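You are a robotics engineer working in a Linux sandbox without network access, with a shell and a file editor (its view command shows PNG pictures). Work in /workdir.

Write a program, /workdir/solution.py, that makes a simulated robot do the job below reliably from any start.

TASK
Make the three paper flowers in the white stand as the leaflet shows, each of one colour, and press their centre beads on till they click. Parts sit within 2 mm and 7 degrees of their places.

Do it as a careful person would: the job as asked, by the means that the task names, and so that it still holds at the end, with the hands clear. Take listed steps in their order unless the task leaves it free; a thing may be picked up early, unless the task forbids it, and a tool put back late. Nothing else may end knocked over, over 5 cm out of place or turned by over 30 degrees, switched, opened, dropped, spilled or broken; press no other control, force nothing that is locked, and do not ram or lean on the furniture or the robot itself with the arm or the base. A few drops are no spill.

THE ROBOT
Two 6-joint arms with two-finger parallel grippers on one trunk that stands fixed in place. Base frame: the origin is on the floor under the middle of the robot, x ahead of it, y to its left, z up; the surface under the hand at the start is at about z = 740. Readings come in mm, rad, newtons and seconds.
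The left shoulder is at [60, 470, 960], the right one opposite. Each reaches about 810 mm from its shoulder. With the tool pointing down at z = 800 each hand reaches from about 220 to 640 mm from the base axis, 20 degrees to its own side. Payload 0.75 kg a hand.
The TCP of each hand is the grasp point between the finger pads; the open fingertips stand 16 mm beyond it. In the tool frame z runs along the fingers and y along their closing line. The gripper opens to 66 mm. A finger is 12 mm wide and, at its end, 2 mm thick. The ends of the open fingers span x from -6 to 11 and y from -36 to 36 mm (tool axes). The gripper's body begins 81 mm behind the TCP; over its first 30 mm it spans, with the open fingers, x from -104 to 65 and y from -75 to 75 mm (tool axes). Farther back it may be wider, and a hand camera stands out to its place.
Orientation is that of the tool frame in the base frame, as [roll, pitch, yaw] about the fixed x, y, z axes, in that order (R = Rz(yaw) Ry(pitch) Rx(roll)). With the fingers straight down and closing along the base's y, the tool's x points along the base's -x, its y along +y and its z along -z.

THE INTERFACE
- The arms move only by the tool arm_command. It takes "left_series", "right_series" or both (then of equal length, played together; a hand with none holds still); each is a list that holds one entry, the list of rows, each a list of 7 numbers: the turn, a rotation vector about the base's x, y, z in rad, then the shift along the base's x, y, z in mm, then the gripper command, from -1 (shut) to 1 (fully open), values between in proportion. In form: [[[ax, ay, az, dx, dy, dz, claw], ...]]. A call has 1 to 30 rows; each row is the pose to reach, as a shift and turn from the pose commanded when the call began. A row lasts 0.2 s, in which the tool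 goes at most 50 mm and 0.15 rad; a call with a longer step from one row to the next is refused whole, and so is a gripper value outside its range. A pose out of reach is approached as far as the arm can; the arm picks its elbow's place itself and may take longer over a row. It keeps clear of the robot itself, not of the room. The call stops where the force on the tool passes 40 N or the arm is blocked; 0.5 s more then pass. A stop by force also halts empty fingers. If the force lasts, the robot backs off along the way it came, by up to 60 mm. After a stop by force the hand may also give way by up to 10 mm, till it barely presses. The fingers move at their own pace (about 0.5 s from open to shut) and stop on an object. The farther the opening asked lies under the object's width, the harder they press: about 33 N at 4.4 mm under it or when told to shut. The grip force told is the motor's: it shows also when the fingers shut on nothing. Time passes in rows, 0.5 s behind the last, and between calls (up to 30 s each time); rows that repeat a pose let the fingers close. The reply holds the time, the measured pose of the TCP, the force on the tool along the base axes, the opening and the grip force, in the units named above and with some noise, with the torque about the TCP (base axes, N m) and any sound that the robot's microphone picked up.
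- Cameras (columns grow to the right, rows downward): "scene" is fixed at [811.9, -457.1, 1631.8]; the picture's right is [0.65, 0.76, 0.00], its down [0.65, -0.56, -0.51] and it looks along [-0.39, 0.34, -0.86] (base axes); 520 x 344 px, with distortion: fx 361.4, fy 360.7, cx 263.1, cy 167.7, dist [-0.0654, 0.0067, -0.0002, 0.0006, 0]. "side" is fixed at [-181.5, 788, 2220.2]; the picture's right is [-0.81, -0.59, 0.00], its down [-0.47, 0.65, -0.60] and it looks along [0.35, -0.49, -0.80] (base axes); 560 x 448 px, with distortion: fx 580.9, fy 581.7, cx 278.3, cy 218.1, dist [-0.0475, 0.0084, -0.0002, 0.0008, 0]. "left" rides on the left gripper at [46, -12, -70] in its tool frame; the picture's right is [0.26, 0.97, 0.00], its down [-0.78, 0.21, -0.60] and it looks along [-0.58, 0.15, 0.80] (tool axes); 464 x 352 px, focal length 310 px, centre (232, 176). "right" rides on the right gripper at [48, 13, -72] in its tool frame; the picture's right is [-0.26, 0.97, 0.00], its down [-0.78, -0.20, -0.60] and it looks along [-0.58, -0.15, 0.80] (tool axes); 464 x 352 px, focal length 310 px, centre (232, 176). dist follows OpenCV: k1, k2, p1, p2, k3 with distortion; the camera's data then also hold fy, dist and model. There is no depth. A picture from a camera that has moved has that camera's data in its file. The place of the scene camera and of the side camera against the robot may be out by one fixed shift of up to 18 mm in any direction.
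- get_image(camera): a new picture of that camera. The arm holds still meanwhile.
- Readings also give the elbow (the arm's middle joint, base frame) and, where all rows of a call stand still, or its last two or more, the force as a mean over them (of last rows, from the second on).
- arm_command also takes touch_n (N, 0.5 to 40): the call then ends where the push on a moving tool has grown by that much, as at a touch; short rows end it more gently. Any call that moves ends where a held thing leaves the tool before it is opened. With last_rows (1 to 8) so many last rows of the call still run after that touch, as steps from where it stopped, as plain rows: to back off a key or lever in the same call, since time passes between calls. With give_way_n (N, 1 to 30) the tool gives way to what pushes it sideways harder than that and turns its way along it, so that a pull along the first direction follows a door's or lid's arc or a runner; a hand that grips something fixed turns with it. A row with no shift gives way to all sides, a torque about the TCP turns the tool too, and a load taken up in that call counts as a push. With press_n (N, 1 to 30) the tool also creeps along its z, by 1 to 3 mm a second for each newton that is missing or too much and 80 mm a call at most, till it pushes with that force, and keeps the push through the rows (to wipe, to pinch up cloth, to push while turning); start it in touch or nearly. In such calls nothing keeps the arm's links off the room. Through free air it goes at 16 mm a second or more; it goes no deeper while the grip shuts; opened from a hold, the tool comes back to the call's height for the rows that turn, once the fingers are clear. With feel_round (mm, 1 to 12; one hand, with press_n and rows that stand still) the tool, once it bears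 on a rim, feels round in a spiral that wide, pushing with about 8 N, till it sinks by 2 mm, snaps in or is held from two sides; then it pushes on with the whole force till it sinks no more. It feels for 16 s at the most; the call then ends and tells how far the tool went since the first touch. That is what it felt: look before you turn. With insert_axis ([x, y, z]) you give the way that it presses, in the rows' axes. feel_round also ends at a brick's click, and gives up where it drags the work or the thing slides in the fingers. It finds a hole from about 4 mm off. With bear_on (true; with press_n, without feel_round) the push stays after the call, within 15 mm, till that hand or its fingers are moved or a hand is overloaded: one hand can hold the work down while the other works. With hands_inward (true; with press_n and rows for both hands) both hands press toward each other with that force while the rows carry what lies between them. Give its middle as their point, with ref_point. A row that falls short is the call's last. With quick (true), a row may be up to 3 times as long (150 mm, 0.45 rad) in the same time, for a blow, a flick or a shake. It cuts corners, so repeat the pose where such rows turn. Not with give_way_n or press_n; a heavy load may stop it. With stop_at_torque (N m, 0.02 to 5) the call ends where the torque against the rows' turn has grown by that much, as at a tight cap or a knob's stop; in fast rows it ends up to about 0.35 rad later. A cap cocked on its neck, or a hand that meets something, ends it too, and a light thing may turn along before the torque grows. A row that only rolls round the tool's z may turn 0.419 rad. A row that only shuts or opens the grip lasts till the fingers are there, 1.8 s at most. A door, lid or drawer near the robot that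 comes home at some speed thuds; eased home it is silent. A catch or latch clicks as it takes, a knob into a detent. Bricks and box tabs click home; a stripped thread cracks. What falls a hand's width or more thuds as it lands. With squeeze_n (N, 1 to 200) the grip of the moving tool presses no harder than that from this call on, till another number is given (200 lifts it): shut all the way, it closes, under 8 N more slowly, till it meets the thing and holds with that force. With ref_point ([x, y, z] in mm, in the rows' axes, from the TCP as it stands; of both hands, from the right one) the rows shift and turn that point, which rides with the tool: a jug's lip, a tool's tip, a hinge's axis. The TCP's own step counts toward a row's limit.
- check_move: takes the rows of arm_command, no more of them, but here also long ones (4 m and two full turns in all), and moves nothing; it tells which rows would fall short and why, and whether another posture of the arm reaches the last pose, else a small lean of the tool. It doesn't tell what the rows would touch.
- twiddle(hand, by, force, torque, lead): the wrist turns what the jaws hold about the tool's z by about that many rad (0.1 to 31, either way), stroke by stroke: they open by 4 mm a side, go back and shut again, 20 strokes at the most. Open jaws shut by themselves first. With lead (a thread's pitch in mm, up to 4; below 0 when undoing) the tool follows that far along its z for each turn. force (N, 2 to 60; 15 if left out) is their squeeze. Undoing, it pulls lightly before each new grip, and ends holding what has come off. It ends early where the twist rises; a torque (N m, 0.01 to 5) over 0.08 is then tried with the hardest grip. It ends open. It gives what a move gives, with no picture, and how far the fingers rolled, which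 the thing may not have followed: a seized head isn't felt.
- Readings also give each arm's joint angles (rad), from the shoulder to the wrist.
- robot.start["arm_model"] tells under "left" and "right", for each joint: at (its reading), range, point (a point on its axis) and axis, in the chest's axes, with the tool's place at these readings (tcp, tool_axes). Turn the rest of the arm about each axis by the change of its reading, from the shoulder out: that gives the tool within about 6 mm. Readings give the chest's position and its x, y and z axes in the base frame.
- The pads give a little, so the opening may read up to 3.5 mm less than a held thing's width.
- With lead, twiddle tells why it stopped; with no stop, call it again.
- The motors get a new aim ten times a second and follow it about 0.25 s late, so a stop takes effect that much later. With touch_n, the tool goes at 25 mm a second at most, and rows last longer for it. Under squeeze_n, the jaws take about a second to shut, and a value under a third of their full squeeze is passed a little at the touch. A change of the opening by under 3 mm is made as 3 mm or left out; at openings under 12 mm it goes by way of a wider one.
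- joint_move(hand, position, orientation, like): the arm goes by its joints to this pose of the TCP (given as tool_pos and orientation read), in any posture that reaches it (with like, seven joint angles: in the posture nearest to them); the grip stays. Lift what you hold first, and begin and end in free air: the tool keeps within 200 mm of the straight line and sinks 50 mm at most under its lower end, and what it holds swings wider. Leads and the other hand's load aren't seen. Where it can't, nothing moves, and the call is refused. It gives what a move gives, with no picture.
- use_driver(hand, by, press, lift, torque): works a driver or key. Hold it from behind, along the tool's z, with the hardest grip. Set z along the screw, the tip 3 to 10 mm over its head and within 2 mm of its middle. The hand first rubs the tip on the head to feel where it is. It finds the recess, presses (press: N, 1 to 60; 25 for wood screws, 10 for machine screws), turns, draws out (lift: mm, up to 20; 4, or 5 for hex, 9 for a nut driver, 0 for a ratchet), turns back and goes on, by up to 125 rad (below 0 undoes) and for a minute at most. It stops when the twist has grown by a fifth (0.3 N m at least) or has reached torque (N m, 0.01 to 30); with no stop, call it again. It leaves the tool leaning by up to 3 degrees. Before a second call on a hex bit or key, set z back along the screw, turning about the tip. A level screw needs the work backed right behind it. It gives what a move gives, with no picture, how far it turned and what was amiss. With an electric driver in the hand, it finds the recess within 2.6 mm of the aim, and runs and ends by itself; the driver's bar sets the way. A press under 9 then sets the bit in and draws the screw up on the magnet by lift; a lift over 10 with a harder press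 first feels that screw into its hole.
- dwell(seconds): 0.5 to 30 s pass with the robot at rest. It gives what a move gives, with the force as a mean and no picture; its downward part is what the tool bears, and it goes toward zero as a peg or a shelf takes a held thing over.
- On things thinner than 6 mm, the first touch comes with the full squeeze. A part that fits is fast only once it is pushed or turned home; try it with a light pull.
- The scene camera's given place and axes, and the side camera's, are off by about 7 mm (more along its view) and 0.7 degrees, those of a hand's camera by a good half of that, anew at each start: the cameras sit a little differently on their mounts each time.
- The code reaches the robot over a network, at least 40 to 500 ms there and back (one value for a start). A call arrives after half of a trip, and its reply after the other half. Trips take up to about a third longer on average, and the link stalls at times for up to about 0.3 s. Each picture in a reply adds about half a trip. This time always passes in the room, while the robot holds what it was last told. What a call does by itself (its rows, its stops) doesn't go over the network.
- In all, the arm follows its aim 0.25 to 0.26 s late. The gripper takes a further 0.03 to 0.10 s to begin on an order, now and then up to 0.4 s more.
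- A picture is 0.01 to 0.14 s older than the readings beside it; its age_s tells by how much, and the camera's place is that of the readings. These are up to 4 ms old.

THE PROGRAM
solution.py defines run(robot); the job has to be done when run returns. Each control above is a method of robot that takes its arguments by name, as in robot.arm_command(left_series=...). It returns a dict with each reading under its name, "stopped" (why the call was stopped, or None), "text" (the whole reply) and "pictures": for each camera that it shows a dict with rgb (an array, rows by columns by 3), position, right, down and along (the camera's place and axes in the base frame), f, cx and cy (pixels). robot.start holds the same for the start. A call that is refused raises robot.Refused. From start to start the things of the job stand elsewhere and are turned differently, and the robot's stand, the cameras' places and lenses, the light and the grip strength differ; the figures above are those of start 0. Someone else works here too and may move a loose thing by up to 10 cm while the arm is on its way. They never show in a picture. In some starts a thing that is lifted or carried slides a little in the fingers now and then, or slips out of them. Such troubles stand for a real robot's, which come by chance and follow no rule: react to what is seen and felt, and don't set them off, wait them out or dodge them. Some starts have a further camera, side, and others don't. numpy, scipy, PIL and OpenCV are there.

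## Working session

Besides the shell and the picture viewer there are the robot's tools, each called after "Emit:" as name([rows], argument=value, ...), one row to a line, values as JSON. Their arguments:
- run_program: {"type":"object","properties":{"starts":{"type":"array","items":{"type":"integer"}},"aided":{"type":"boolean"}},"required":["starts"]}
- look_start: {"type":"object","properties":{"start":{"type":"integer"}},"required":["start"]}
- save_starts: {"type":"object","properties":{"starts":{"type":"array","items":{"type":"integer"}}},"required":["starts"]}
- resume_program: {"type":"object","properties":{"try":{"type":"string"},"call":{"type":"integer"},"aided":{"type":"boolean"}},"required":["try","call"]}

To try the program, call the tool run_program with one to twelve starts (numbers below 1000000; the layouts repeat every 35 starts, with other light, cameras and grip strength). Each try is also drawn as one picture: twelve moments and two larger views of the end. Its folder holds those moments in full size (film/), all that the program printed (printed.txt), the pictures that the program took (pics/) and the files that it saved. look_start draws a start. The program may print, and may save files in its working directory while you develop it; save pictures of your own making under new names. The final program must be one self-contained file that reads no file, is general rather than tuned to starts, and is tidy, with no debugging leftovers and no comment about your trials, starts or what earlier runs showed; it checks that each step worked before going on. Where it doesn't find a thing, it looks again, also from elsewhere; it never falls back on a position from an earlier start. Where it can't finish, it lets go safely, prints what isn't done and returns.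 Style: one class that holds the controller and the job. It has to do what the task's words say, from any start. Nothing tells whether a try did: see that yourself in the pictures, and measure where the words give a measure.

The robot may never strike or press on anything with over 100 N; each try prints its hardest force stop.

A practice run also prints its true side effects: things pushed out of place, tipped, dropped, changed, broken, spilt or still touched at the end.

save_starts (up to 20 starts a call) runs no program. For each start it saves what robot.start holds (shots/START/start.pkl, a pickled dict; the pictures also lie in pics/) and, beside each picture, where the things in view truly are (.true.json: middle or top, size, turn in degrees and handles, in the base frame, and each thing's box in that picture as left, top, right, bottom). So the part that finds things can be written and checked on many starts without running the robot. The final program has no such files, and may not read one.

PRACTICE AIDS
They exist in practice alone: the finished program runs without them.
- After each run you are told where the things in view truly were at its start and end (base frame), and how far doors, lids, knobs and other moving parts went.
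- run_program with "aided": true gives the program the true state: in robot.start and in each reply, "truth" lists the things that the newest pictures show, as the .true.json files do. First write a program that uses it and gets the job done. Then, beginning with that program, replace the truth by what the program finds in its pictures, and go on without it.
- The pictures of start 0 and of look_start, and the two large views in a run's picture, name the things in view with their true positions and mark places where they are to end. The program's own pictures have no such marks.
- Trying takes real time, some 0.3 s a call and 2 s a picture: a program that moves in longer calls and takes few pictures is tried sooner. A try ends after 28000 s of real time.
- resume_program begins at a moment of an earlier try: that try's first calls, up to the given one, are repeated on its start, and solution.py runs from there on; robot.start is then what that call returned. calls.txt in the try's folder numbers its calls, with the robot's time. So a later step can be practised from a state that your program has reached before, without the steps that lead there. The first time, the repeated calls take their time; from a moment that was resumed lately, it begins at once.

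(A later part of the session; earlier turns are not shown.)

```bash
cd /workdir; cat src/d_head.py src/e_calib.py src/f_move.py
```

```text
# ---------------------------------------------------------------- the job

# How far joint offsets, link lengths, base place, base tilt, camera place and camera turn may be off.
ARM_ERRORS = np.array([.015, .015, .015, .06, .04, .06, 3, 3, 4, 4, 4, .006, .006, .5, .5, .5, .004, .004, .004])
FINGERTIPS = np.array([3.6, 0.0, 16.0])
# Where each hand looks at the whole table from: x, y, z, the lean's azimuth off the radial one, its tilt (degrees).
OVERVIEW = {
    "left": ((480, 385, 1105, 15, 35), (405, 200, 1020, 20, 40), (490, 260, 980, 30, 50), (335, -80, 975, 35, 50),
             (290, 105, 1000, 110, 50), (330, 330, 960, 175, 15), (300, 425, 1075, 160, 15),
             (465, 385, 1030, -170, 20), (480, 315, 1020, -160, 20), (445, 155, 990, -140, 15)),
    "right": ((470, -415, 1065, -20, 30), (550, -410, 1035, -15, 45), (545, -235, 1010, -25, 50),
              (385, -85, 980, -20, 50), (310, 110, 1035, -50, 50), (440, -115, 1080, -75, 30),
              (530, -300, 990, -110, 35), (370, -50, 985, -145, 5), (480, -240, 985, 200, 5), (300, -205, 1050, 150, 20)),
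}
# The tool's tilts (degrees), with their costs, at which its camera looks down on a thing, or at it from the side.
DOWNWARD = {28: 0, 20: 0.05, 36: 0.05, 44: 0.25, 52: 0.5, 60: 0.9, 5: 0.5}
SIDEWAYS = {-23: 0, -13: 0.3, -31: 0.3, 76: 0, 67: 0.3}


class Florist:
    """Controls both arms and does the job. A step that goes wrong raises RuntimeError and is tried again."""

    def __init__(self, robot):
        self.robot = robot
        self.arms = {}
        for side in SIDES:
            picture = robot.start["pictures"][side]
            axes = Rotation.from_matrix(np.transpose([picture[name] for name in ("right", "down", "along")]))
            tool = forward(side, read_joints(robot.start, side))
            self.arms[side] = Record(mount=invert(tool) @ frame(picture["position"], axes.as_matrix()),
                                     white=white_of([picture["rgb"]]), aim=tool, grip=1.0, bias=np.zeros(6),
                                     roughness=np.ones(6), synced=False, parked=False, held=None, shot=None)
            self.set_errors(side, np.zeros(len(ARM_ERRORS)), [])
        self.take_readings(robot.start)
        self.overview = []
        self.rounds = 0
        self.troubled = False
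        self.laid = None
        self.boards, self.blocks, self.easel, self.plain = [], [], None, None
        self.fixtures = np.zeros((0, 4))
        self.stand = Record(kind="stand", pose=None, sure=False)
        self.flowers = [Record(colour=colour, x=x, depth=depth, lean=np.zeros(3), parts={}, clicked=False)
                        for colour, x, depth in FLOWERS]
        stock = [("card", "green"), *[("stem", "green")] * 3, *[("collar", "green")] * 3,
                 *((kind, colour) for colour in COLOURS for kind in CUPS), *[("bead", "brown")] * 3]
        self.parts = [Record(kind=kind, colour=colour, pose=None, last=None, sure=False, placed=False) for kind, colour in stock]

    # ------------------------------------------------------------ calibration

    def arm_parts(self, side, errors=None):
        """An arm's true base, joint offsets, link lengths and camera mount."""
        arm = self.arms[side]
        e = (arm.errors if errors is None else errors) * ARM_ERRORS
        base = frame(SHOULDER[side] + e[8:11], turn([e[11], e[12], 0])) @ frame(-SHOULDER[side])
        mount = frame(FINGERTIPS + e[13:16], turn(e[16:19])) @ frame(-FINGERTIPS) @ arm.mount
        return Record(base=base, offsets=e[:6], links=LINKS + [e[6], e[7], 0], mount=mount)

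    def tool_pose(self, side, joints=None, model=None):
        """Where the tool truly is at these joint readings."""
        model = model or self.arms[side].model
        joints = self.arms[side].joints if joints is None else joints
        return model.base @ forward(side, joints + model.offsets, model.links)

    def joints_for(self, side, pose):
        """The joint readings at which the tool truly has this pose."""
        model = self.arms[side].model
        return inverse(side, invert(model.base) @ pose, model.links) - model.offsets

    def set_errors(self, side, errors, shots):
        arm = self.arms[side]
        arm.errors = errors
        arm.model = self.arm_parts(side)
        for shot in shots:
            if shot.side == side:
                shot.tool = self.tool_pose(side, shot.joints)
                shot.pose = shot.tool @ arm.model.mount

    def find_fingers(self, side, shots):
        """Places the camera on the hand by the outline of the open fingers, which stay dark in all pictures."""
        arm = self.arms[side]
        dark = np.max([shot.image for shot in shots], 0).max(2) < 0.48
        filled = np.zeros(dark.shape, np.uint8)
        for pixels in blobs(grow(grow(dark, -3), 3), 3000):
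            cv2.fillConvexPoly(filled, cv2.convexHull(pixels.astype(np.int32)), 1)
        view = Record(**vars(shots[0]))
        view.pose, view.clear = arm.mount, np.zeros(dark.shape, bool)
        view.clear[:270, 25:-25] = True
        view.masks = {"finger": grow(filled, -3) | (dark & grow(filled, 3))}
        pose, miss = fit(finger_shape(OPEN, roots=False), ["finger"], frame(), [view], (8, 8, 5e-4, 5e-4), (10, 4, 1.5, 1))
        if miss > 0.05:
            return False
        arm.mount = invert(pose) @ arm.mount
        self.set_errors(side, arm.errors, shots)
        for shot in shots:
            shot.clear, shot.masks = self.past_fingers(shot), {}
        return True

    def past_fingers(self, shot):
        """The pixels that the fingers leave free."""
        height, width = shot.image.shape[:2]
        return ~grow(render(shot, finger_shape(shot.opening), shot.tool, (0, 0, width, height)) > 0.3, 2)

    @staticmethod
    def landmarks_in(shots):
        """Cups and collars that are wholly in view, as points in the cameras' frames."""
        marks = []
        for shot in shots:
            for colour in (*COLOURS, "green"):
                for kind, guess in petal_guesses(shot, colour):
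                    shape = SHAPES[kind]
                    if shown(shot, shape, guess) < 0.85:
                        continue
                    pose, miss = fit(shape, [colour], guess, [shot], stages=(2.5, 0, 0))
                    if miss < 0.06 and shown(shot, shape, pose) > 0.93:
                        marks.append(Record(shot=shot, colour=colour, lift=shape.centre[2], level=pose[2, 2] > 0.985,
                                            local=apply(invert(shot.pose) @ pose, shape.centre)))
        return marks

    def guess_wrist(self, side, marks):
        """The wrist offsets at which the pictures agree best on where the landmarks lie."""
        steps = np.arange(-3.5, 3.6, 0.45)
        tries = np.zeros((len(steps) ** 3, 6))
        tries[:, 3:] = box_corners(steps, steps, steps)
        joints = np.array([mark.shot.joints for mark in marks]) + (tries * ARM_ERRORS[:6])[:, None]
        cameras = forward(side, joints) @ self.arms[side].mount
        ways = (cameras[..., :3, :3] @ np.array([mark.local for mark in marks])[..., None])[..., 0]
        spots = cameras[..., :2, 3] + ways[..., :2] * (BOARD_Z + 4 - cameras[..., 2:3, 3]) / ways[..., 2:]
        score = -0.05 * (tries ** 2).sum(1)
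        for i, a in enumerate(marks):
            for j, b in enumerate(marks[:i]):
                if a.colour == b.colour and a.shot is not b.shot:
                    score += np.exp(-(length(spots[:, i] - spots[:, j]) / 12) ** 2)
        return np.r_[tries[np.argmax(score)], np.zeros(len(ARM_ERRORS) - 6)]

    def adjust(self, marks, gate, use_range):
        """Fits both arms' errors and the landmarks' places to all sightings; returns each arm's good sightings."""
        groups = []
        for mark in marks:
            spot = on_level(mark.shot, project(mark.shot, apply(mark.shot.pose, mark.local)), BOARD_Z + 4)
            near = [g for g in groups if g.colour == mark.colour and length(np.mean(g.spots, 0) - spot) < gate]
            if not near:
                near = [Record(colour=mark.colour, spots=[], marks=[])]
                groups += near
            near[0].spots.append(spot)
            near[0].marks.append(mark)
        groups = [g for g in groups if len(g.marks) > 1]
        if not groups:
            return {side: 0 for side in SIDES}
        seen = {side: [(k, mark) for k, g in enumerate(groups) for mark in g.marks if mark.shot.side == side]
                for side in SIDES}
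        lifts = np.array([np.median([mark.lift for mark in g.marks]) for g in groups])
        level = np.array([np.mean([mark.level for mark in g.marks]) > 0.6 for g in groups])
        floors, doubt, count = np.full(len(groups), BOARD_Z - 2), np.full(len(groups), 5.0), len(ARM_ERRORS)

        def misfits(x, side):
            if not seen[side]:
                return np.zeros((0, 3))
            model = self.arm_parts(side, x[SIDES.index(side) * count:][:count])
            cameras = self.tool_pose(side, np.array([mark.shot.joints for _, mark in seen[side]]), model) @ model.mount
            places = x[2 * count:].reshape(-1, 3)[[k for k, _ in seen[side]]]
            due, got = apply(invert(cameras), places[:, None])[:, 0], np.array([mark.local for _, mark in seen[side]])
            return np.c_[(due[:, :2] / due[:, 2:] - got[:, :2] / got[:, 2:]) / 1e-3,
                         (due[:, 2] / got[:, 2] - 1) / 0.02 * use_range]

        def residuals(x, softness):
            errors = np.concatenate([misfits(x, side) for side in SIDES])
            squared = (errors ** 2).sum(1, keepdims=True) / softness ** 2 + 1e-9
            return np.r_[(errors * np.sqrt(np.log1p(squared) / squared)).ravel(), x[:2 * count],
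                         (x[2 * count + 2::3] - lifts - floors) / doubt]

        x = np.r_[self.arms["left"].errors, self.arms["right"].errors, np.ravel([np.mean(g.spots, 0) for g in groups])]
        for softness in (30, 8, 3):
            x = least_squares(residuals, x, args=(softness,), method="lm", ftol=1e-4).x
        if use_range:
            feet, tries = x[2 * count + 2::3] - lifts, np.linspace(-6, 6, 49)[:, None]
            nearest = np.where(feet + tries > (TABLE_Z + BOARD_Z) / 2, BOARD_Z, TABLE_Z)
            closeness = np.exp(-((feet + tries - nearest) / 1.2) ** 2) * level
            best = np.argmax(closeness.sum(1) - 0.01 * tries[:, 0] ** 2)
            floors, doubt = nearest[best], np.where(closeness[best] > 0.2, 0.7, 8.0)
            x = least_squares(residuals, x, args=(3,), method="lm", ftol=1e-4).x
        for k, side in enumerate(SIDES):
            self.set_errors(side, x[k * count:][:count], self.overview)
        return {side: int((length(misfits(x, side)) < 4).sum()) for side in SIDES}

    def calibrate(self):
        """Learns from the overview how far each arm and camera truly is from its readings."""
        marks = self.landmarks_in(self.overview)
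        for side in SIDES:
            own = [mark for mark in marks if mark.shot.side == side]
            if len(own) < 6:
                return False
            self.set_errors(side, self.guess_wrist(side, own), self.overview)
        self.adjust(marks, 25, False)
        return min(self.adjust(self.landmarks_in(self.overview), 10, True).values()) >= 9

    # ------------------------------------------------------------ moving

    def take_readings(self, reply):
        self.reply = reply
        for side, arm in self.arms.items():
            arm.joints, arm.opening = read_joints(reply, side), reply[side + "_grip_width"]

    def send(self, side, aims, **options):
        """Plays commanded poses, one a row."""
        arm = self.arms[side]
        arm.parked, aims = False, in_rows(arm.aim, aims)
        for first in range(0, len(aims), 21):
            batch = aims[first:first + 21]
            rows = [[*map(float, turn_between(arm.aim, aim)), *map(float, aim[:3, 3] - arm.aim[:3, 3]), arm.grip]
                    for aim in batch]
            self.take_readings(self.robot.arm_command(**{side + "_series": [rows]}, **options))
            arm.aim = batch[-1]
            if arm.held and "snap" in self.reply["text"]:
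                arm.held.clicked = True
            if self.reply["stopped"] or "out of reach" in self.reply["text"]:
                self.guess_aim(side)
                raise RuntimeError(f"the {side} arm stopped ({self.reply['stopped'] or 'out of reach'})")

    def guess_aim(self, side):
        """Reckons from the readings what the arm has been told, where that is no longer known."""
        arm = self.arms[side]
        arm.aim, arm.synced = forward(side, arm.joints - self.band(side, arm.joints).mean(0)), False

    def jump(self, side, aim):
        """Goes through free air to a commanded pose, which makes the arm's aim known exactly."""
        self.take_readings(self.robot.joint_move(
            hand=side, position=aim[:3, 3].tolist(), like=joint_readings(side, inverse(side, aim)),
            orientation=Rotation.from_matrix(aim[:3, :3]).as_euler("xyz").tolist()))
        self.arms[side].aim, self.arms[side].synced = aim, True

    def set_opening(self, side, opening):
        """Sets the opening that the next rows ask for."""
        self.arms[side].grip = float(np.clip(2 * opening / OPEN - 1, -1, 1))

    def band(self, side, joints):
        """The least and the most by which each joint at rest leads its command."""
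        arm, (sag, friction) = self.arms[side], joint_loads(side, joints)
        return sag + arm.bias + np.outer([-1, 1], friction * arm.roughness)

    def follow(self, side, path):
        """Moves along a finely sampled path of joint readings, with the commands leading by the friction."""
        arm = self.arms[side]
        bands = np.linspace(self.band(side, path[0]), self.band(side, path[-1]), len(path) - 1)
        lead, commands = path[0] - inverse(side, arm.aim), []
        for before, joints, band in zip(path, path[1:], bands):
            lead = np.clip(lead - 4 * (joints - before), *band)
            commands.append(joints - lead)
        aims, rows = forward(side, np.array(commands)), [arm.aim]
        for k, aim in enumerate(aims[1:]):
            left = length(aims[-1, :3, 3] - aim[:3, 3])
            if (length(aim[:3, 3] - rows[-1][:3, 3]) > min(46, 10 + 0.8 * left)
                    or length(turn_between(rows[-1], aim)) > 0.145):
                rows.append(aims[k])
        self.send(side, rows[1:] + [aims[-1]] * 2)

    def path_through(self, side, poses):
        """Joint readings from the present ones through true poses, finely sampled."""
        knots = [self.arms[side].joints, *(self.joints_for(side, pose) for pose in poses)]
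        pieces = [np.linspace(a, b, int(np.abs((b - a) * [1, 1, 1, .5, .5, .4]).sum() / 0.006) + 2)[1:]
                  for a, b in zip(knots, knots[1:])]
        return np.concatenate([knots[:1], *pieces])

    def travel(self, side, pose, alone=True):
        """Takes the tool to a pose by the lowest way that has room, arriving from above."""
        arm, other = self.arms[side], OTHER[side]
        if alone and not self.arms[other].parked:
            self.park(other)
        if not arm.synced:
            self.jump(side, arm.aim)
        start, best = self.tool_pose(side), None
        obstacles = np.r_[self.obstacles(), arm_balls(other, self.arms[other].joints)]
        opening = max(arm.opening, (arm.grip + 1) * OPEN / 2)
        enough = min(22, self.room(side, np.array([start, pose]), opening, obstacles).min() - 2)
        for height in (0, 830, 880, 930, 980, 1030):
            rise = np.arange(start[2, 3] + 25, height + 25, 25) - start[2, 3]
            fall = np.arange(pose[2, 3] + 12, max(height + 25, pose[2, 3] + 13), 25)[::-1] - pose[2, 3]
            knots = [shifted(start, up * UP) for up in rise] + [shifted(pose, up * UP) for up in fall]
            path = self.path_through(side, [within_reach(side, knot) for knot in knots] + [pose])
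            poses = self.tool_pose(side, path[::5])
            away = np.minimum(*(length((poses - end)[:, :3].reshape(-1, 12) * np.tile([80, 80, 80, 1], 3))
                                for end in (start, pose)))
            spare = (self.room(side, poses, opening, obstacles) - np.minimum(enough + 0.15 * away, 25)).min()
            if best is None or spare > best[0]:
                best = spare, path
            if spare >= 0:
                break
        print('travel', side, height, round(float(best[0]), 1), len(best[1])) if height or best[0] < 0 else None  # DEBUG
        self.follow(side, best[1])
        lead = arm.joints - inverse(side, arm.aim)
        if np.abs(lead - np.clip(lead, *self.band(side, arm.joints)))[:3].max() > 0.016:
            print('implausible lead', side, (1000 * lead).round(), (1000 * self.band(side, arm.joints)).round())  # DEBUG
            self.guess_aim(side)
            self.jump(side, arm.aim)

    def park(self, side):
        """Takes a hand out of the other's way."""
        arm = self.arms[side]
        rest = frame([290, 450 * MIRROR[side], 1080], leaning(np.pi, 0))
        if self.overview:
            self.travel(side, rest @ frame(axes=rotation(2, np.clip(arm.joints[5], -2.4, 2.4))), alone=False)
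        else:
            self.jump(side, rest)
        arm.parked = True

    def best_aim(self, side, joints, aim, goal, point, seconds, force):
        """The next command that most surely brings a point of the tool to its place in the goal pose.

        Small turns only unsettle the wrist, so the command keeps its orientation if that is nearly right.
        """
        wanted = self.joints_for(side, goal)
        band, step = self.band(side, wanted) - give_under(side, wanted, point, force), wanted - joints
        fresh = forward(side, wanted - band.mean(0) + np.clip(step / 0.004, -1, 1) * (band[1] - band[0]) / 2)
        if length(turn_between(aim, fresh)) < (0.02 if length(step) > 0.04 else 0.05):
            fresh = frame(fresh[:3, 3], aim[:3, :3])
        weights = np.array([1, 1, 0.3])
        levers = weights @ jacobian(side, wanted)[:3] ** 2
        draws = np.random.default_rng(0).normal(size=(600, 3))
        draws[0] = 0
        for spread in (3.0, 1.0, 0.3):
            tries = shifted(fresh, draws * spread * [1, 1, 1.5])
            rests, variances = after_friction(joints, inverse(side, tries), band, seconds)
            misses = apply(self.tool_pose(side, rests), point) - apply(goal, point)
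            best = np.argmin(misses ** 2 @ weights + variances @ levers)
            fresh = tries[best]
        return fresh, rests[best]

    def glide(self, side, goal, point=FINGERTIPS, pace=8.0, rest=1, force=None):
        """Moves straight to a near pose, so many mm a row, and rests there for some rows.

        In free air it learns from the outcome. In touch it is given the force that the point is to exert.
        """
        arm = self.arms[side]
        start, before = self.tool_pose(side), arm.joints
        swing = turn_between(start, goal)
        way = apply(goal, point) - apply(start, point)
        count = int(max(length(way) / pace, length(swing) / 0.08)) + 1
        joints, aims = before, [arm.aim]
        arm.bias *= 0.9 if force is None else 1.0
        for k in range(1, count + 1):
            axes = turn(swing * k / count) @ start[:3, :3]
            pose = frame(apply(start, point) + way * k / count - axes @ point, axes)
            aim, joints = self.best_aim(side, joints, aims[-1], pose, point, 1.0 + 0.2 * rest if k == count else 0.2,
                                        np.zeros(3) if force is None else force)
            aims.append(aim)
        self.send(side, aims[1:] + aims[-1:] * rest)
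        if force is not None:
            return
        surprise, step = np.clip(arm.joints - joints, -0.008, 0.008), arm.joints - before
        arm.bias += 0.26 * surprise
        dragged = -np.sign(step) * (np.abs(step) > 0.003) * surprise / joint_loads(side, joints)[1]
        arm.roughness = np.clip(arm.roughness + 0.04 * dragged, 0.7, 1.4)

    def steer(self, side, goal, point=FINGERTIPS, within=(1.0, 1.0), tries=4, pace=8.0):
        """Glides, and corrects, till the tool's point is within so many mm of its place, sideways and in height.

        Returns the miss that is left.
        """
        for k in range(tries + 1):
            miss = apply(self.tool_pose(side), point) - apply(goal, point)
            if k == tries or (length(miss[:2]) < within[0] and abs(miss[2]) < within[1]):
                return miss
            self.glide(side, goal, point, pace, rest=14 if length(miss) < 2 else 1)

    def rise(self, side, height, pace=7.0):
        self.glide(side, within_reach(side, shifted(self.tool_pose(side), height * UP), 602), pace=pace)

    def resting_parts(self, but=None):
        """The parts, save one, that have a known place and aren't in a hand."""
        skipped = [but, *(arm.held.part for arm in self.arms.values() if arm.held)]
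        return [part for part in self.parts if part.pose is not None and not any(part is other for other in skipped)]

    def obstacles(self, but=None):
        """All that is known to stand on the table, as balls: x, y, z, radius."""
        things = [thing for thing in [self.stand, *self.resting_parts(but)] if thing.pose is not None]
        return np.concatenate([self.fixtures, *(as_balls(thing.kind, thing.pose) for thing in things)])

    def room(self, side, poses, opening, obstacles, load=True):
        """For each pose, the least gap from the hand and its load to the obstacles, the boards and the robot's body."""
        held = self.arms[side].held if load else None
        corners = apply(poses, hand_corners(opening))
        gaps = [(corners[..., 2] - (BOARD_Z if load else np.minimum(self.floor_under(corners, 40), BOARD_Z))).min(-1)]
        gaps.append(body_gap(side, forward(side, self.joints_for(side, poses)), opening))
        if load:
            gaps.append(apply(poses, FINGERTIPS)[:, 2] - BOARD_Z - 4)
        wrists = apply(poses, [0, 0, -90])
        pairs = np.nonzero(length(obstacles[:, :3] - wrists[:, None]) < 200 + obstacles[:, 3])
        local = np.einsum("nij,ni->nj", poses[pairs[0], :3, :3], obstacles[pairs[1], :3] - poses[pairs[0], :3, 3])
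        near = hand_gap(local, opening)
        if held:
            shape = SHAPES[held.part.kind]
            inside = apply(invert(held.pose), local)
            beyond = np.maximum(np.abs(inside - shape.centre) - np.ptp(shape.points, axis=0) / 2, 0)
            near = np.minimum(near, length(beyond))
            gaps.append(apply(poses @ held.pose, shape.balls[:, :3])[..., 2].min(-1) - BOARD_Z - 4)
        gaps = np.min(gaps, 0)
        np.minimum.at(gaps, pairs[0], near - obstacles[pairs[1], 3])
        return gaps

    def look(self, side):
        """A picture from the hand's camera, with the camera's true place."""
        arm, picture = self.arms[side], self.robot.get_image(camera=side)["pictures"][side]
        shot = Record(side=side, image=(picture["rgb"] / arm.white).astype(np.float32), joints=arm.joints,
                      opening=arm.opening, focal=picture["f"], centre=np.array([picture["cx"], picture["cy"]]) - 0.5,
                      tool=self.tool_pose(side), masks={})
        shot.pose = shot.tool @ arm.model.mount
        shot.clear = self.past_fingers(shot)
        arm.shot = shot
        return shot

    def look_round(self, side, offset):
        """Takes one hand's pictures of the whole table, from its usual places shifted by an offset."""
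        shots = []
        self.set_opening(side, OPEN)
        for *place, azimuth, tilt in OVERVIEW[side]:
            azimuth = np.radians(azimuth) + heading(place - SHOULDER[side])
            self.travel(side, within_reach(side, frame(place + offset, leaning(azimuth, np.radians(tilt)))))
            shots.append(self.look(side))
        return shots

    def new_offset(self):
        """A shift that makes each round of pictures differ from those before it."""
        self.rounds += 1
        return apply(frame(axes=rotation(2, 2.4 * self.rounds)), [22.0, 0.0, 0.0]) * (self.rounds > 1)
```

```bash
cd /workdir; cat src/g_stock.py src/h_plan.py
```

```text
    # ------------------------------------------------------------ knowing the table

    def survey(self):
        """Looks at the whole table with both hands, learns the arms' errors and finds the things."""
        for side, arm in self.arms.items():
            if not arm.parked:
                self.park(side)
        offset, sighted = self.new_offset(), True
        for side, arm in self.arms.items():
            shots = self.look_round(side, offset)
            white = white_of([shot.image * arm.white for shot in shots])
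            for shot in shots:
                shot.image *= arm.white / white
            arm.white = white
            self.overview += shots
            sighted &= self.find_fingers(side, [shot for shot in self.overview if shot.side == side])
        if not (sighted and self.calibrate()):
            raise RuntimeError("the pictures don't yet tell where the cameras are")
        self.find_furniture()
        self.stand.pose = find_bare_stand([without(shot, easel_body(self.easel)) for shot in self.overview])
        if self.stand.pose is None:
            raise RuntimeError("the stand isn't seen")
        self.stand.sure = True
        if self.stand.pose[1, 0] < 0:
            self.stand.pose = self.stand.pose @ frame(axes=rotation(2, np.pi))
        self.spot_parts(self.parts, self.overview)
        return True

    def find_furniture(self):
        """Finds the two boards with their pegs, the leaflet, and where the table is bare."""
        self.boards, self.easel, self.plain = find_boards(self.overview), find_easel(self.overview), plainness(self.overview)
        pegs = [apply(board, box_corners(*rows, [BOARD_Z + 2.5])) for board, rows in zip(self.boards, PEGS)]
        leaflet = [[8 + 130 * rise, y, TABLE_Z + 260 * rise] for rise in np.linspace(0, 1, 15) for y in np.linspace(-200, 200, 21)]
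        prop = box_corners((50, 90, 130, 170), (-195, 195), (TABLE_Z + 10, TABLE_Z + 40))
        self.fixtures = np.r_[balls(apply(self.easel, np.r_[leaflet, prop]), 15), balls(np.concatenate(pegs), 3)]

    def floor_under(self, points, margin=2.0):
        """The height of the stand's top, a board or else the table under points."""
        def over(pose, half):
            return (np.abs(apply(invert(pose), points)[..., :2]) < np.add(half, margin)).all(-1)

        on_board = np.any([over(board, BOARD_HALF) for board in self.boards], 0)
        return np.where(over(self.stand.pose, STAND_HALF), STAND_Z, np.where(on_board, BOARD_Z, TABLE_Z))

    def settled(self, kind, pose):
        """A loose part's fitted pose, set upright or on its side on the floor if it is nearly so."""
        shape, middle = SHAPES[kind], apply(pose, SHAPES[kind].centre)
        if pose[2, 2] > (0.75 if kind in ROUND else 0.985):
            axes = rotation(2, heading(pose[:, 0]))
        elif kind in ROUND and abs(pose[2, 2]) < 0.75 - 0.6 * (kind == "stem"):
            axes = side_axes(kind, heading(pose[:, 2]))
        else:
            return pose
        rest = resting(shape, middle, axes, self.floor_under(middle))
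        return rest if abs(apply(rest, shape.centre)[2] - middle[2]) < 4.5 else frame(middle - axes @ shape.centre, axes)

    def lookalikes(self, part):
        return [other for other in self.resting_parts(but=part) if other.colour == part.colour]

    def alone(self, shot, part, *bodies):
        """The picture without the known things that could be taken for a part."""
        others = [as_balls(other.kind, other.pose) for other in self.lookalikes(part)]
        corners = box_corners(*[(-1, 1)] * 3)
        return without(shot, *bodies, *((body[:, None, :3] + (body[:, None, 3:] + 2) * corners).reshape(-1, 3) for body in others))

    def spot_parts(self, parts, shots):
        """Gives a place to those of some parts that the pictures show."""
        shots = [without(shot, easel_body(self.easel)) for shot in shots]
        for kinds in (["card"], ["stem"], ["collar"], CUPS, ["bead"]):
            for colour in TINTS:
                missing = [part for part in parts if part.kind in kinds and part.colour == colour]
                if missing:
                    views = [self.alone(shot, missing[0]) for shot in shots]
                    for kind, pose in self.sightings([part.kind for part in missing], colour, views):
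                        part = next(part for part in missing if part.kind == kind and part.pose is None)
                        part.pose, part.sure = pose, kind != "bead"

    def sightings(self, kinds, colour, shots):
        """Parts of one colour, at most one for each of the kinds, as (kind, pose)."""
        if kinds == ["card"]:
            shape, fits = SHAPES["card"], []
            for floor in (CARD_Z, BOARD_Z, TABLE_Z, STAND_Z):
                face = find_card(shots, floor + 3)
                if face is not None:
                    pose, miss = fit(shape, [colour], shifted(face, -3 * UP), best_views(shots, shape, face, 5),
                                     (3, 1e-3, 1e-4, 0.03), (3, 1.5))
                    fits.append((miss + 0.02 * (floor != CARD_Z), pose))
            print('card fits', [round(float(f[0]), 3) for f in fits])  # DEBUG
            return [("card", min(fits, key=lambda attempt: attempt[0])[1])] if fits else []
        found = []
        if "stem" in kinds:
            found = [("stem", pose) for pose in find_standing_stems(shots)[:len(kinds)]]
            for _, pose in found:
                self.fixtures = np.r_[self.fixtures, balls(pose[:3, 3] + box_corners((-6, 6), (-6, 6), (6, 16)), 7)]
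                self.blocks.append(block_under(pose))
            shots = [without(shot, *(apply(pose, rings((9, 0), (9, STEM))) for _, pose in found)) for shot in shots]
        top = apply(self.stand.pose, SHAPES["stand"].points)
        over_stand = self.floor_under(np.dstack([GRID, GRID[..., :1]])) == STAND_Z
        for floor, allowed, hidden in ((BOARD_Z - 3, ~over_stand, [top, *self.blocks]), (STAND_Z, over_stand, [])):
            left = list((Counter(kinds) - Counter(kind for kind, _ in found)).elements())
            if left:
                loose = find_loose([without(shot, *hidden) for shot in shots], colour, left, floor, allowed)
                found += [(kind, self.settled(kind, pose)) for kind, pose in loose]
        return found

    def viewpoints(self, side, points, distance, tilts, obstacles):
        """Tool poses from which the camera looks at some points, and their costs. Tilts (degrees) map to costs."""
        arm = self.arms[side]
        axes = leaning(np.tile(np.arange(24) * np.pi / 12, len(tilts)), np.radians(np.repeat(list(tilts), 24)))
        eye = arm.model.mount[:3, 3]
        poses = frame(points.mean(0) - axes @ (eye + distance * unit(FINGERTIPS + [4, 0, 0] - eye)), axes)
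        costs = self.pose_costs(side, poses, OPEN, obstacles, 10, least=12) + np.repeat(list(tilts.values()), 24)
        costs += 0.1 * length(self.joints_for(side, poses) - arm.joints)
        costs -= 3 * sample(self.free_view(side, OPEN), self.seen_from(side, poses, points)).mean(-1)
        return poses[np.isfinite(costs)], costs[np.isfinite(costs)]

    def views_of(self, points, distance, count=2):
        """Pictures of some points from different directions, taken one by one, by the working hand if it gets there."""
        points = np.atleast_2d(points)
        target = points.mean(0)
        sides = sorted(SIDES, key=lambda side: length(target - SHOULDER[side]) + 120 * self.arms[side].parked)
        ways = np.zeros((0, 3))
        for side in sides:
            arm = self.arms[side]
            poses, costs = self.viewpoints(side, points, distance, DOWNWARD, self.obstacles())
            for pose in poses[np.argsort(costs)]:
                way = unit(apply(pose, arm.model.mount[:3, 3]) - target)
                if len(ways) < count and (length(ways - way) > 0.35).all():
                    if not arm.held:
                        self.set_opening(side, OPEN)
                    self.travel(side, pose)
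                    ways = np.r_[ways, [way]]
                    yield self.past_load(self.look(side))

    def locate(self, part):
        """Finds a loose part: from close by where it was last, else from farther off, else on the whole table."""
        shape = SHAPES[part.kind]
        if part.pose is not None:
            part.last = apply(part.pose, shape.centre)
        part.pose, part.sure = None, False
        for distance in (140, 270)[shape.size > 60:] if part.last is not None else ():
            self.spot_parts([part], list(self.views_of(part.last, distance)))
            if part.pose is not None:
                part.sure |= distance < 200
                return
        offset = self.new_offset()
        shots = [shot for side in SIDES if not self.arms[side].held for shot in self.look_round(side, offset)]
        self.spot_parts([part], shots)
        if part.pose is None:
            part.last = None
            raise RuntimeError(f"a {part.colour} {NAMES[part.kind]} isn't seen")

    def move_stand(self, pose):
        """Notes the stand's pose, turned like the one known before, for it and for all that it holds."""
        pose = pose @ frame(axes=rotation(2, np.pi * (pose[:3, 0] @ self.stand.pose[:3, 0] < 0)))
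        for part in self.parts:
            if part.placed:
                part.pose = pose @ invert(self.stand.pose) @ part.pose
        self.stand.pose, self.stand.sure = pose, True

    def locate_stand(self):
        """Finds the stand again, near where it was."""
        middle = self.stand.pose[:3, 3]
        shots = [without(shot, easel_body(self.easel)) for x in (-PITCH, PITCH)
                 for shot in self.views_of(apply(self.stand.pose, [x, 0, 0]), 330)]
        near = length(GRID - middle[:2]) < 130
        pose = find_dressed_stand(shots, near) if self.parts[0].placed else find_bare_stand(shots, near)
        if pose is None:
            raise RuntimeError("the stand isn't seen")
        self.move_stand(pose)
        for flower in self.flowers:
            flower.lean = np.zeros(3)

    # ------------------------------------------------------------ choosing grasps

    def pose_costs(self, side, poses, opening, obstacles, headroom, slack=0.0, least=0.0, keep=None):
        """How poor tool poses are, for the arm and for the room round the hand; infinite for those that won't do.

        Slack widens the joints' ranges, and least is the gap that the hand needs. With keep, only so many poses
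        along the last axis are considered: those that suit the arm best.
        """
        costs = sum(strain(self.joints_for(side, shifted(poses, up * UP)), slack) for up in (0, headroom))
        ends = apply(poses, finger_ends(opening))
        if keep:
            costs[costs > np.sort(costs, -1)[..., :keep].max(-1, keepdims=True)] = np.inf
        able = np.isfinite(costs)
        if able.any():
            gaps = np.minimum(*(self.room(side, shifted(poses[able], up * UP), opening, obstacles, load=False)
                                for up in (0, 20))) - least
            clear = (ends[able][..., 2] - self.floor_under(ends[able])).min(-1) > 0.5 + min(least, 0)
            costs[able] += np.where(clear & (gaps > 0), 2 * np.exp(-np.abs(gaps) / 4), np.inf)
        return costs

    def take_costs(self, part, pose, slack=0.0, keep=None):
        """The costs of picking a part up from a pose, by hand, grasp and turn."""
        table, obstacles = GRASPS[part.kind], self.obstacles(but=part)
        usable = table.lying == (part.kind in ROUND and pose[2, 2] < 0.5)
        tools = pose @ table.symmetry @ table.poses[usable, None]
        costs = np.full((len(SIDES), len(usable), len(table.symmetry)), np.inf)
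        for k, side in enumerate(SIDES):
            costs[k, usable] = self.pose_costs(side, tools, table.gape, obstacles, 40, slack, -10 * slack, keep)
        if table.lying[usable].any():
            costs[:, usable] += np.where(np.abs(tools[..., 2, 1]) < 0.1, 0, np.inf)
        return costs + table.costs[:, None]

    def give_costs(self, side, part, goal, grasps, leans=(0.0,), slack=0.0, keep=None):
        """Tool poses that bring a part to a goal, and their costs, by grasp and then by turn and lean.

        A part that will right itself may be let go leaning about the fingers' closing line.
        """
        shape, table, leans = SHAPES[part.kind], GRASPS[part.kind], np.array(leans)
        leant = grasps[:, None] @ frame(axes=rotation(1, leans))
        tools = (goal @ table.symmetry[:, None] @ leant[:, None]).reshape(len(grasps), -1, 4, 4)
        carried = tools @ invert(grasps)[:, None]
        shifts = apply(goal, shape.centre) - apply(carried, shape.centre)
        shifts[..., 2] = lowest(shape, goal) - (carried[..., 2, :] @ np.c_[shape.hull, np.ones(len(shape.hull))].T).min(-1)
        tools, opening, obstacles = shifted(tools, shifts), min(table.width + 6, OPEN), self.obstacles(but=part)
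        ends = apply(tools, finger_ends(opening))
        lifts = np.maximum((self.floor_under(ends) + 1 - ends[..., 2]).max(-1), 0)
        tools = shifted(tools, lifts[..., None] * UP)
        if part.kind == "bead":
            obstacles = obstacles[length(obstacles[:, :2] - goal[:2, 3]) > SHAPES["small"].radius + 3]
        costs = self.pose_costs(side, tools, opening, obstacles, 35, slack, -40 * slack, keep)
        return tools, costs + lifts / 2 + np.tile((leans / 0.25) ** 2, len(table.symmetry))

    def goal_costs(self, part, goal, leans=(0.0,), keep=None):
        """The cost of bringing a part to a goal, by hand and grasp."""
        return np.array([self.give_costs(side, part, goal, GRASPS[part.kind].poses, leans, keep=keep)[1].min(1) for side in SIDES])

    def final_costs(self, part, flower):
        """The cost of putting a part in its place, by hand and grasp. A bead goes on only if it was taken upright."""
        costs = self.goal_costs(part, self.release_pose(part.kind, flower))
        return np.where(GRASPS[part.kind].lying & (part.kind == "bead"), np.inf, costs)

    def rests(self, part, lying):
        """Poses at which a part can be put down on the bare table, within reach of both hands or close to one.

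        A stem stands only in a free hole.
        """
        shape = SHAPES[part.kind]
        if part.kind == "stem" and not lying:
            return [self.seat("stem", flower) for flower in self.flowers if not self.stem_in(flower, but=part)]
        cells = GRID[::6, ::6].reshape(-1, 2)
        obstacles = self.obstacles(but=part)
        gaps = np.minimum(on_grid(self.plain, cells), (length(cells[:, None] - obstacles[:, :2]) - obstacles[:, 3]).min(1))
        cells, gaps = cells[gaps > shape.radius + 10], gaps[gaps > shape.radius + 10]
        reaches = np.array([length(cells - SHOULDER[side][:2]) for side in SIDES])
        cramped = 3 * np.maximum(shape.radius + 45 - gaps, 0)
        places = []
        for merit, count in ((reaches.max(0), 3 if lying else 8), *((np.abs(reach - 400), 2 if lying else 4) for reach in reaches)):
            costs = merit + cramped
            for _ in range(min(count, len(cells))):
                places.append(cells[np.argmin(costs)])
                costs = costs + 1000 * (length(cells - places[-1]) < 35)
        if lying:
            turns = [side_axes(part.kind, angle) for angle in np.arange(12) * np.pi / 6]
        else:
            turns = rotation(2, {"card": np.arange(8) * np.pi / 8, "bead": [0]}.get(part.kind, [0, SIXTH / 2]))
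        poses = [resting(shape, place, axes, self.floor_under(np.r_[place, 0])) for place in places for axes in turns]
        bodies = [as_balls(part.kind, pose) for pose in poses]
        return [pose for pose, body in zip(poses, bodies) if (on_grid(self.plain, body) > body[:, 3] + 4).all()
                and (length(body[::3, None, :2] - obstacles[:, :2]) - obstacles[:, 3]).min() > 10]

    def detours(self, part, flower, lying):
        """Rests for a part, what it costs to go on from each, and what it costs to go on by them from each grasp."""
        rests = self.rests(part, False) + (self.rests(part, True) if lying else [])
        if not rests:
            return Record(rests=[], onward=[], costs=np.full((len(SIDES), len(GRASPS[part.kind].poses)), np.inf))
        takes = np.array([self.take_costs(part, rest, keep=3).min(2) for rest in rests])
        gives = np.array([self.goal_costs(part, shifted(rest, DROP * UP), leans_at(part.kind, rest), keep=3) for rest in rests])
        costs = final = self.final_costs(part, flower)
        for _ in range(3):
            onward = (takes + np.minimum(final, costs)).min((1, 2)) + RELAY
            costs = (gives + onward[:, None, None]).min(0)
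        return Record(rests=rests, onward=onward, costs=costs)

    def plan(self, part, flower):
        """The hand and grasp with which to take a part to its place, or first to a rest."""
        table, takes = GRASPS[part.kind], self.take_costs(part, part.pose)
        if takes.min() == np.inf:
            takes = self.take_costs(part, part.pose, slack=0.12)
        final = costs = self.final_costs(part, flower)
        detours = None
        for lying in (False, True)[:1 + (part.kind in ROUND and part.pose[2, 2] < 0.5)]:
            if (takes.min(2) + costs).min() > RELAY * (1 + 2 * lying):
                detours = self.detours(part, flower, lying)
                costs = np.minimum(final, detours.costs)
        totals = takes + costs[..., None]
        if totals.min() == np.inf:
            part.sure = False
            raise RuntimeError(f"no grasp is found for a {part.colour} {NAMES[part.kind]}")
        hand, grasp, turned = np.unravel_index(np.argmin(totals), totals.shape)
        print('plan', part.kind, SIDES[hand], 'cost %.1f' % totals.min(), 'take %.1f' % takes[hand, grasp, turned], 'grasp', grasp, 'relay' if final[hand, grasp] > costs[hand, grasp] else 'direct')  # DEBUG
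        return Record(side=SIDES[hand], grasp=table.symmetry[turned] @ table.poses[grasp],
                      detours=detours if final[hand, grasp] > costs[hand, grasp] else None)

    def choose(self, parts, flower):
        """Of some like parts, the one to use for a flower, minding the flowers that still need one."""
        if len(parts) == 1:
            return parts[0]
        flowers = [flower] + [other for other in self.flowers if other is not flower and parts[0].kind not in other.parts]
        takes = [self.take_costs(part, part.pose).min(2) for part in parts]
        finals = [self.final_costs(parts[0], each) for each in flowers[:len(parts)]]
        costs = [[min((take + final).min(), 2 * RELAY + min(take.min(), 50)) for take in takes] for final in finals]
        return parts[linear_sum_assignment(costs * np.linspace(1.2, 1, len(parts))[:, None])[1][0]]

    def seat(self, kind, flower):
        """Where a part belongs."""
        if kind == "card":
            return shifted(self.stand.pose, -RECESS * UP)
        height, spin, _ = STACK[kind]
        return self.stand.pose @ frame([flower.x, 0, height - flower.depth], rotation(2, spin))

    def release_pose(self, kind, flower):
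        """Where a part is let go, to drop into its place."""
        if kind == "stem":
            return shifted(self.seat(kind, flower), (flower.depth - RECESS - ENTRY) * UP)
        return shifted(self.seat(kind, flower), (RECESS + 5.0 if kind == "card" else STACK[kind][2]) * UP)

    def stem_in(self, flower, but=None):
        """The stem, save one, that stands in a flower's hole, or None."""
        return next((part for part in self.resting_parts(but) if part.kind == "stem" and part.pose[2, 2] > 0.9
                     and length(part.pose[:3, 3] - self.seat("stem", flower)[:3, 3]) < 12), None)

    def pin_top(self, flower):
        return apply(self.seat("stem", flower), STEM * UP) + flower.lean
```

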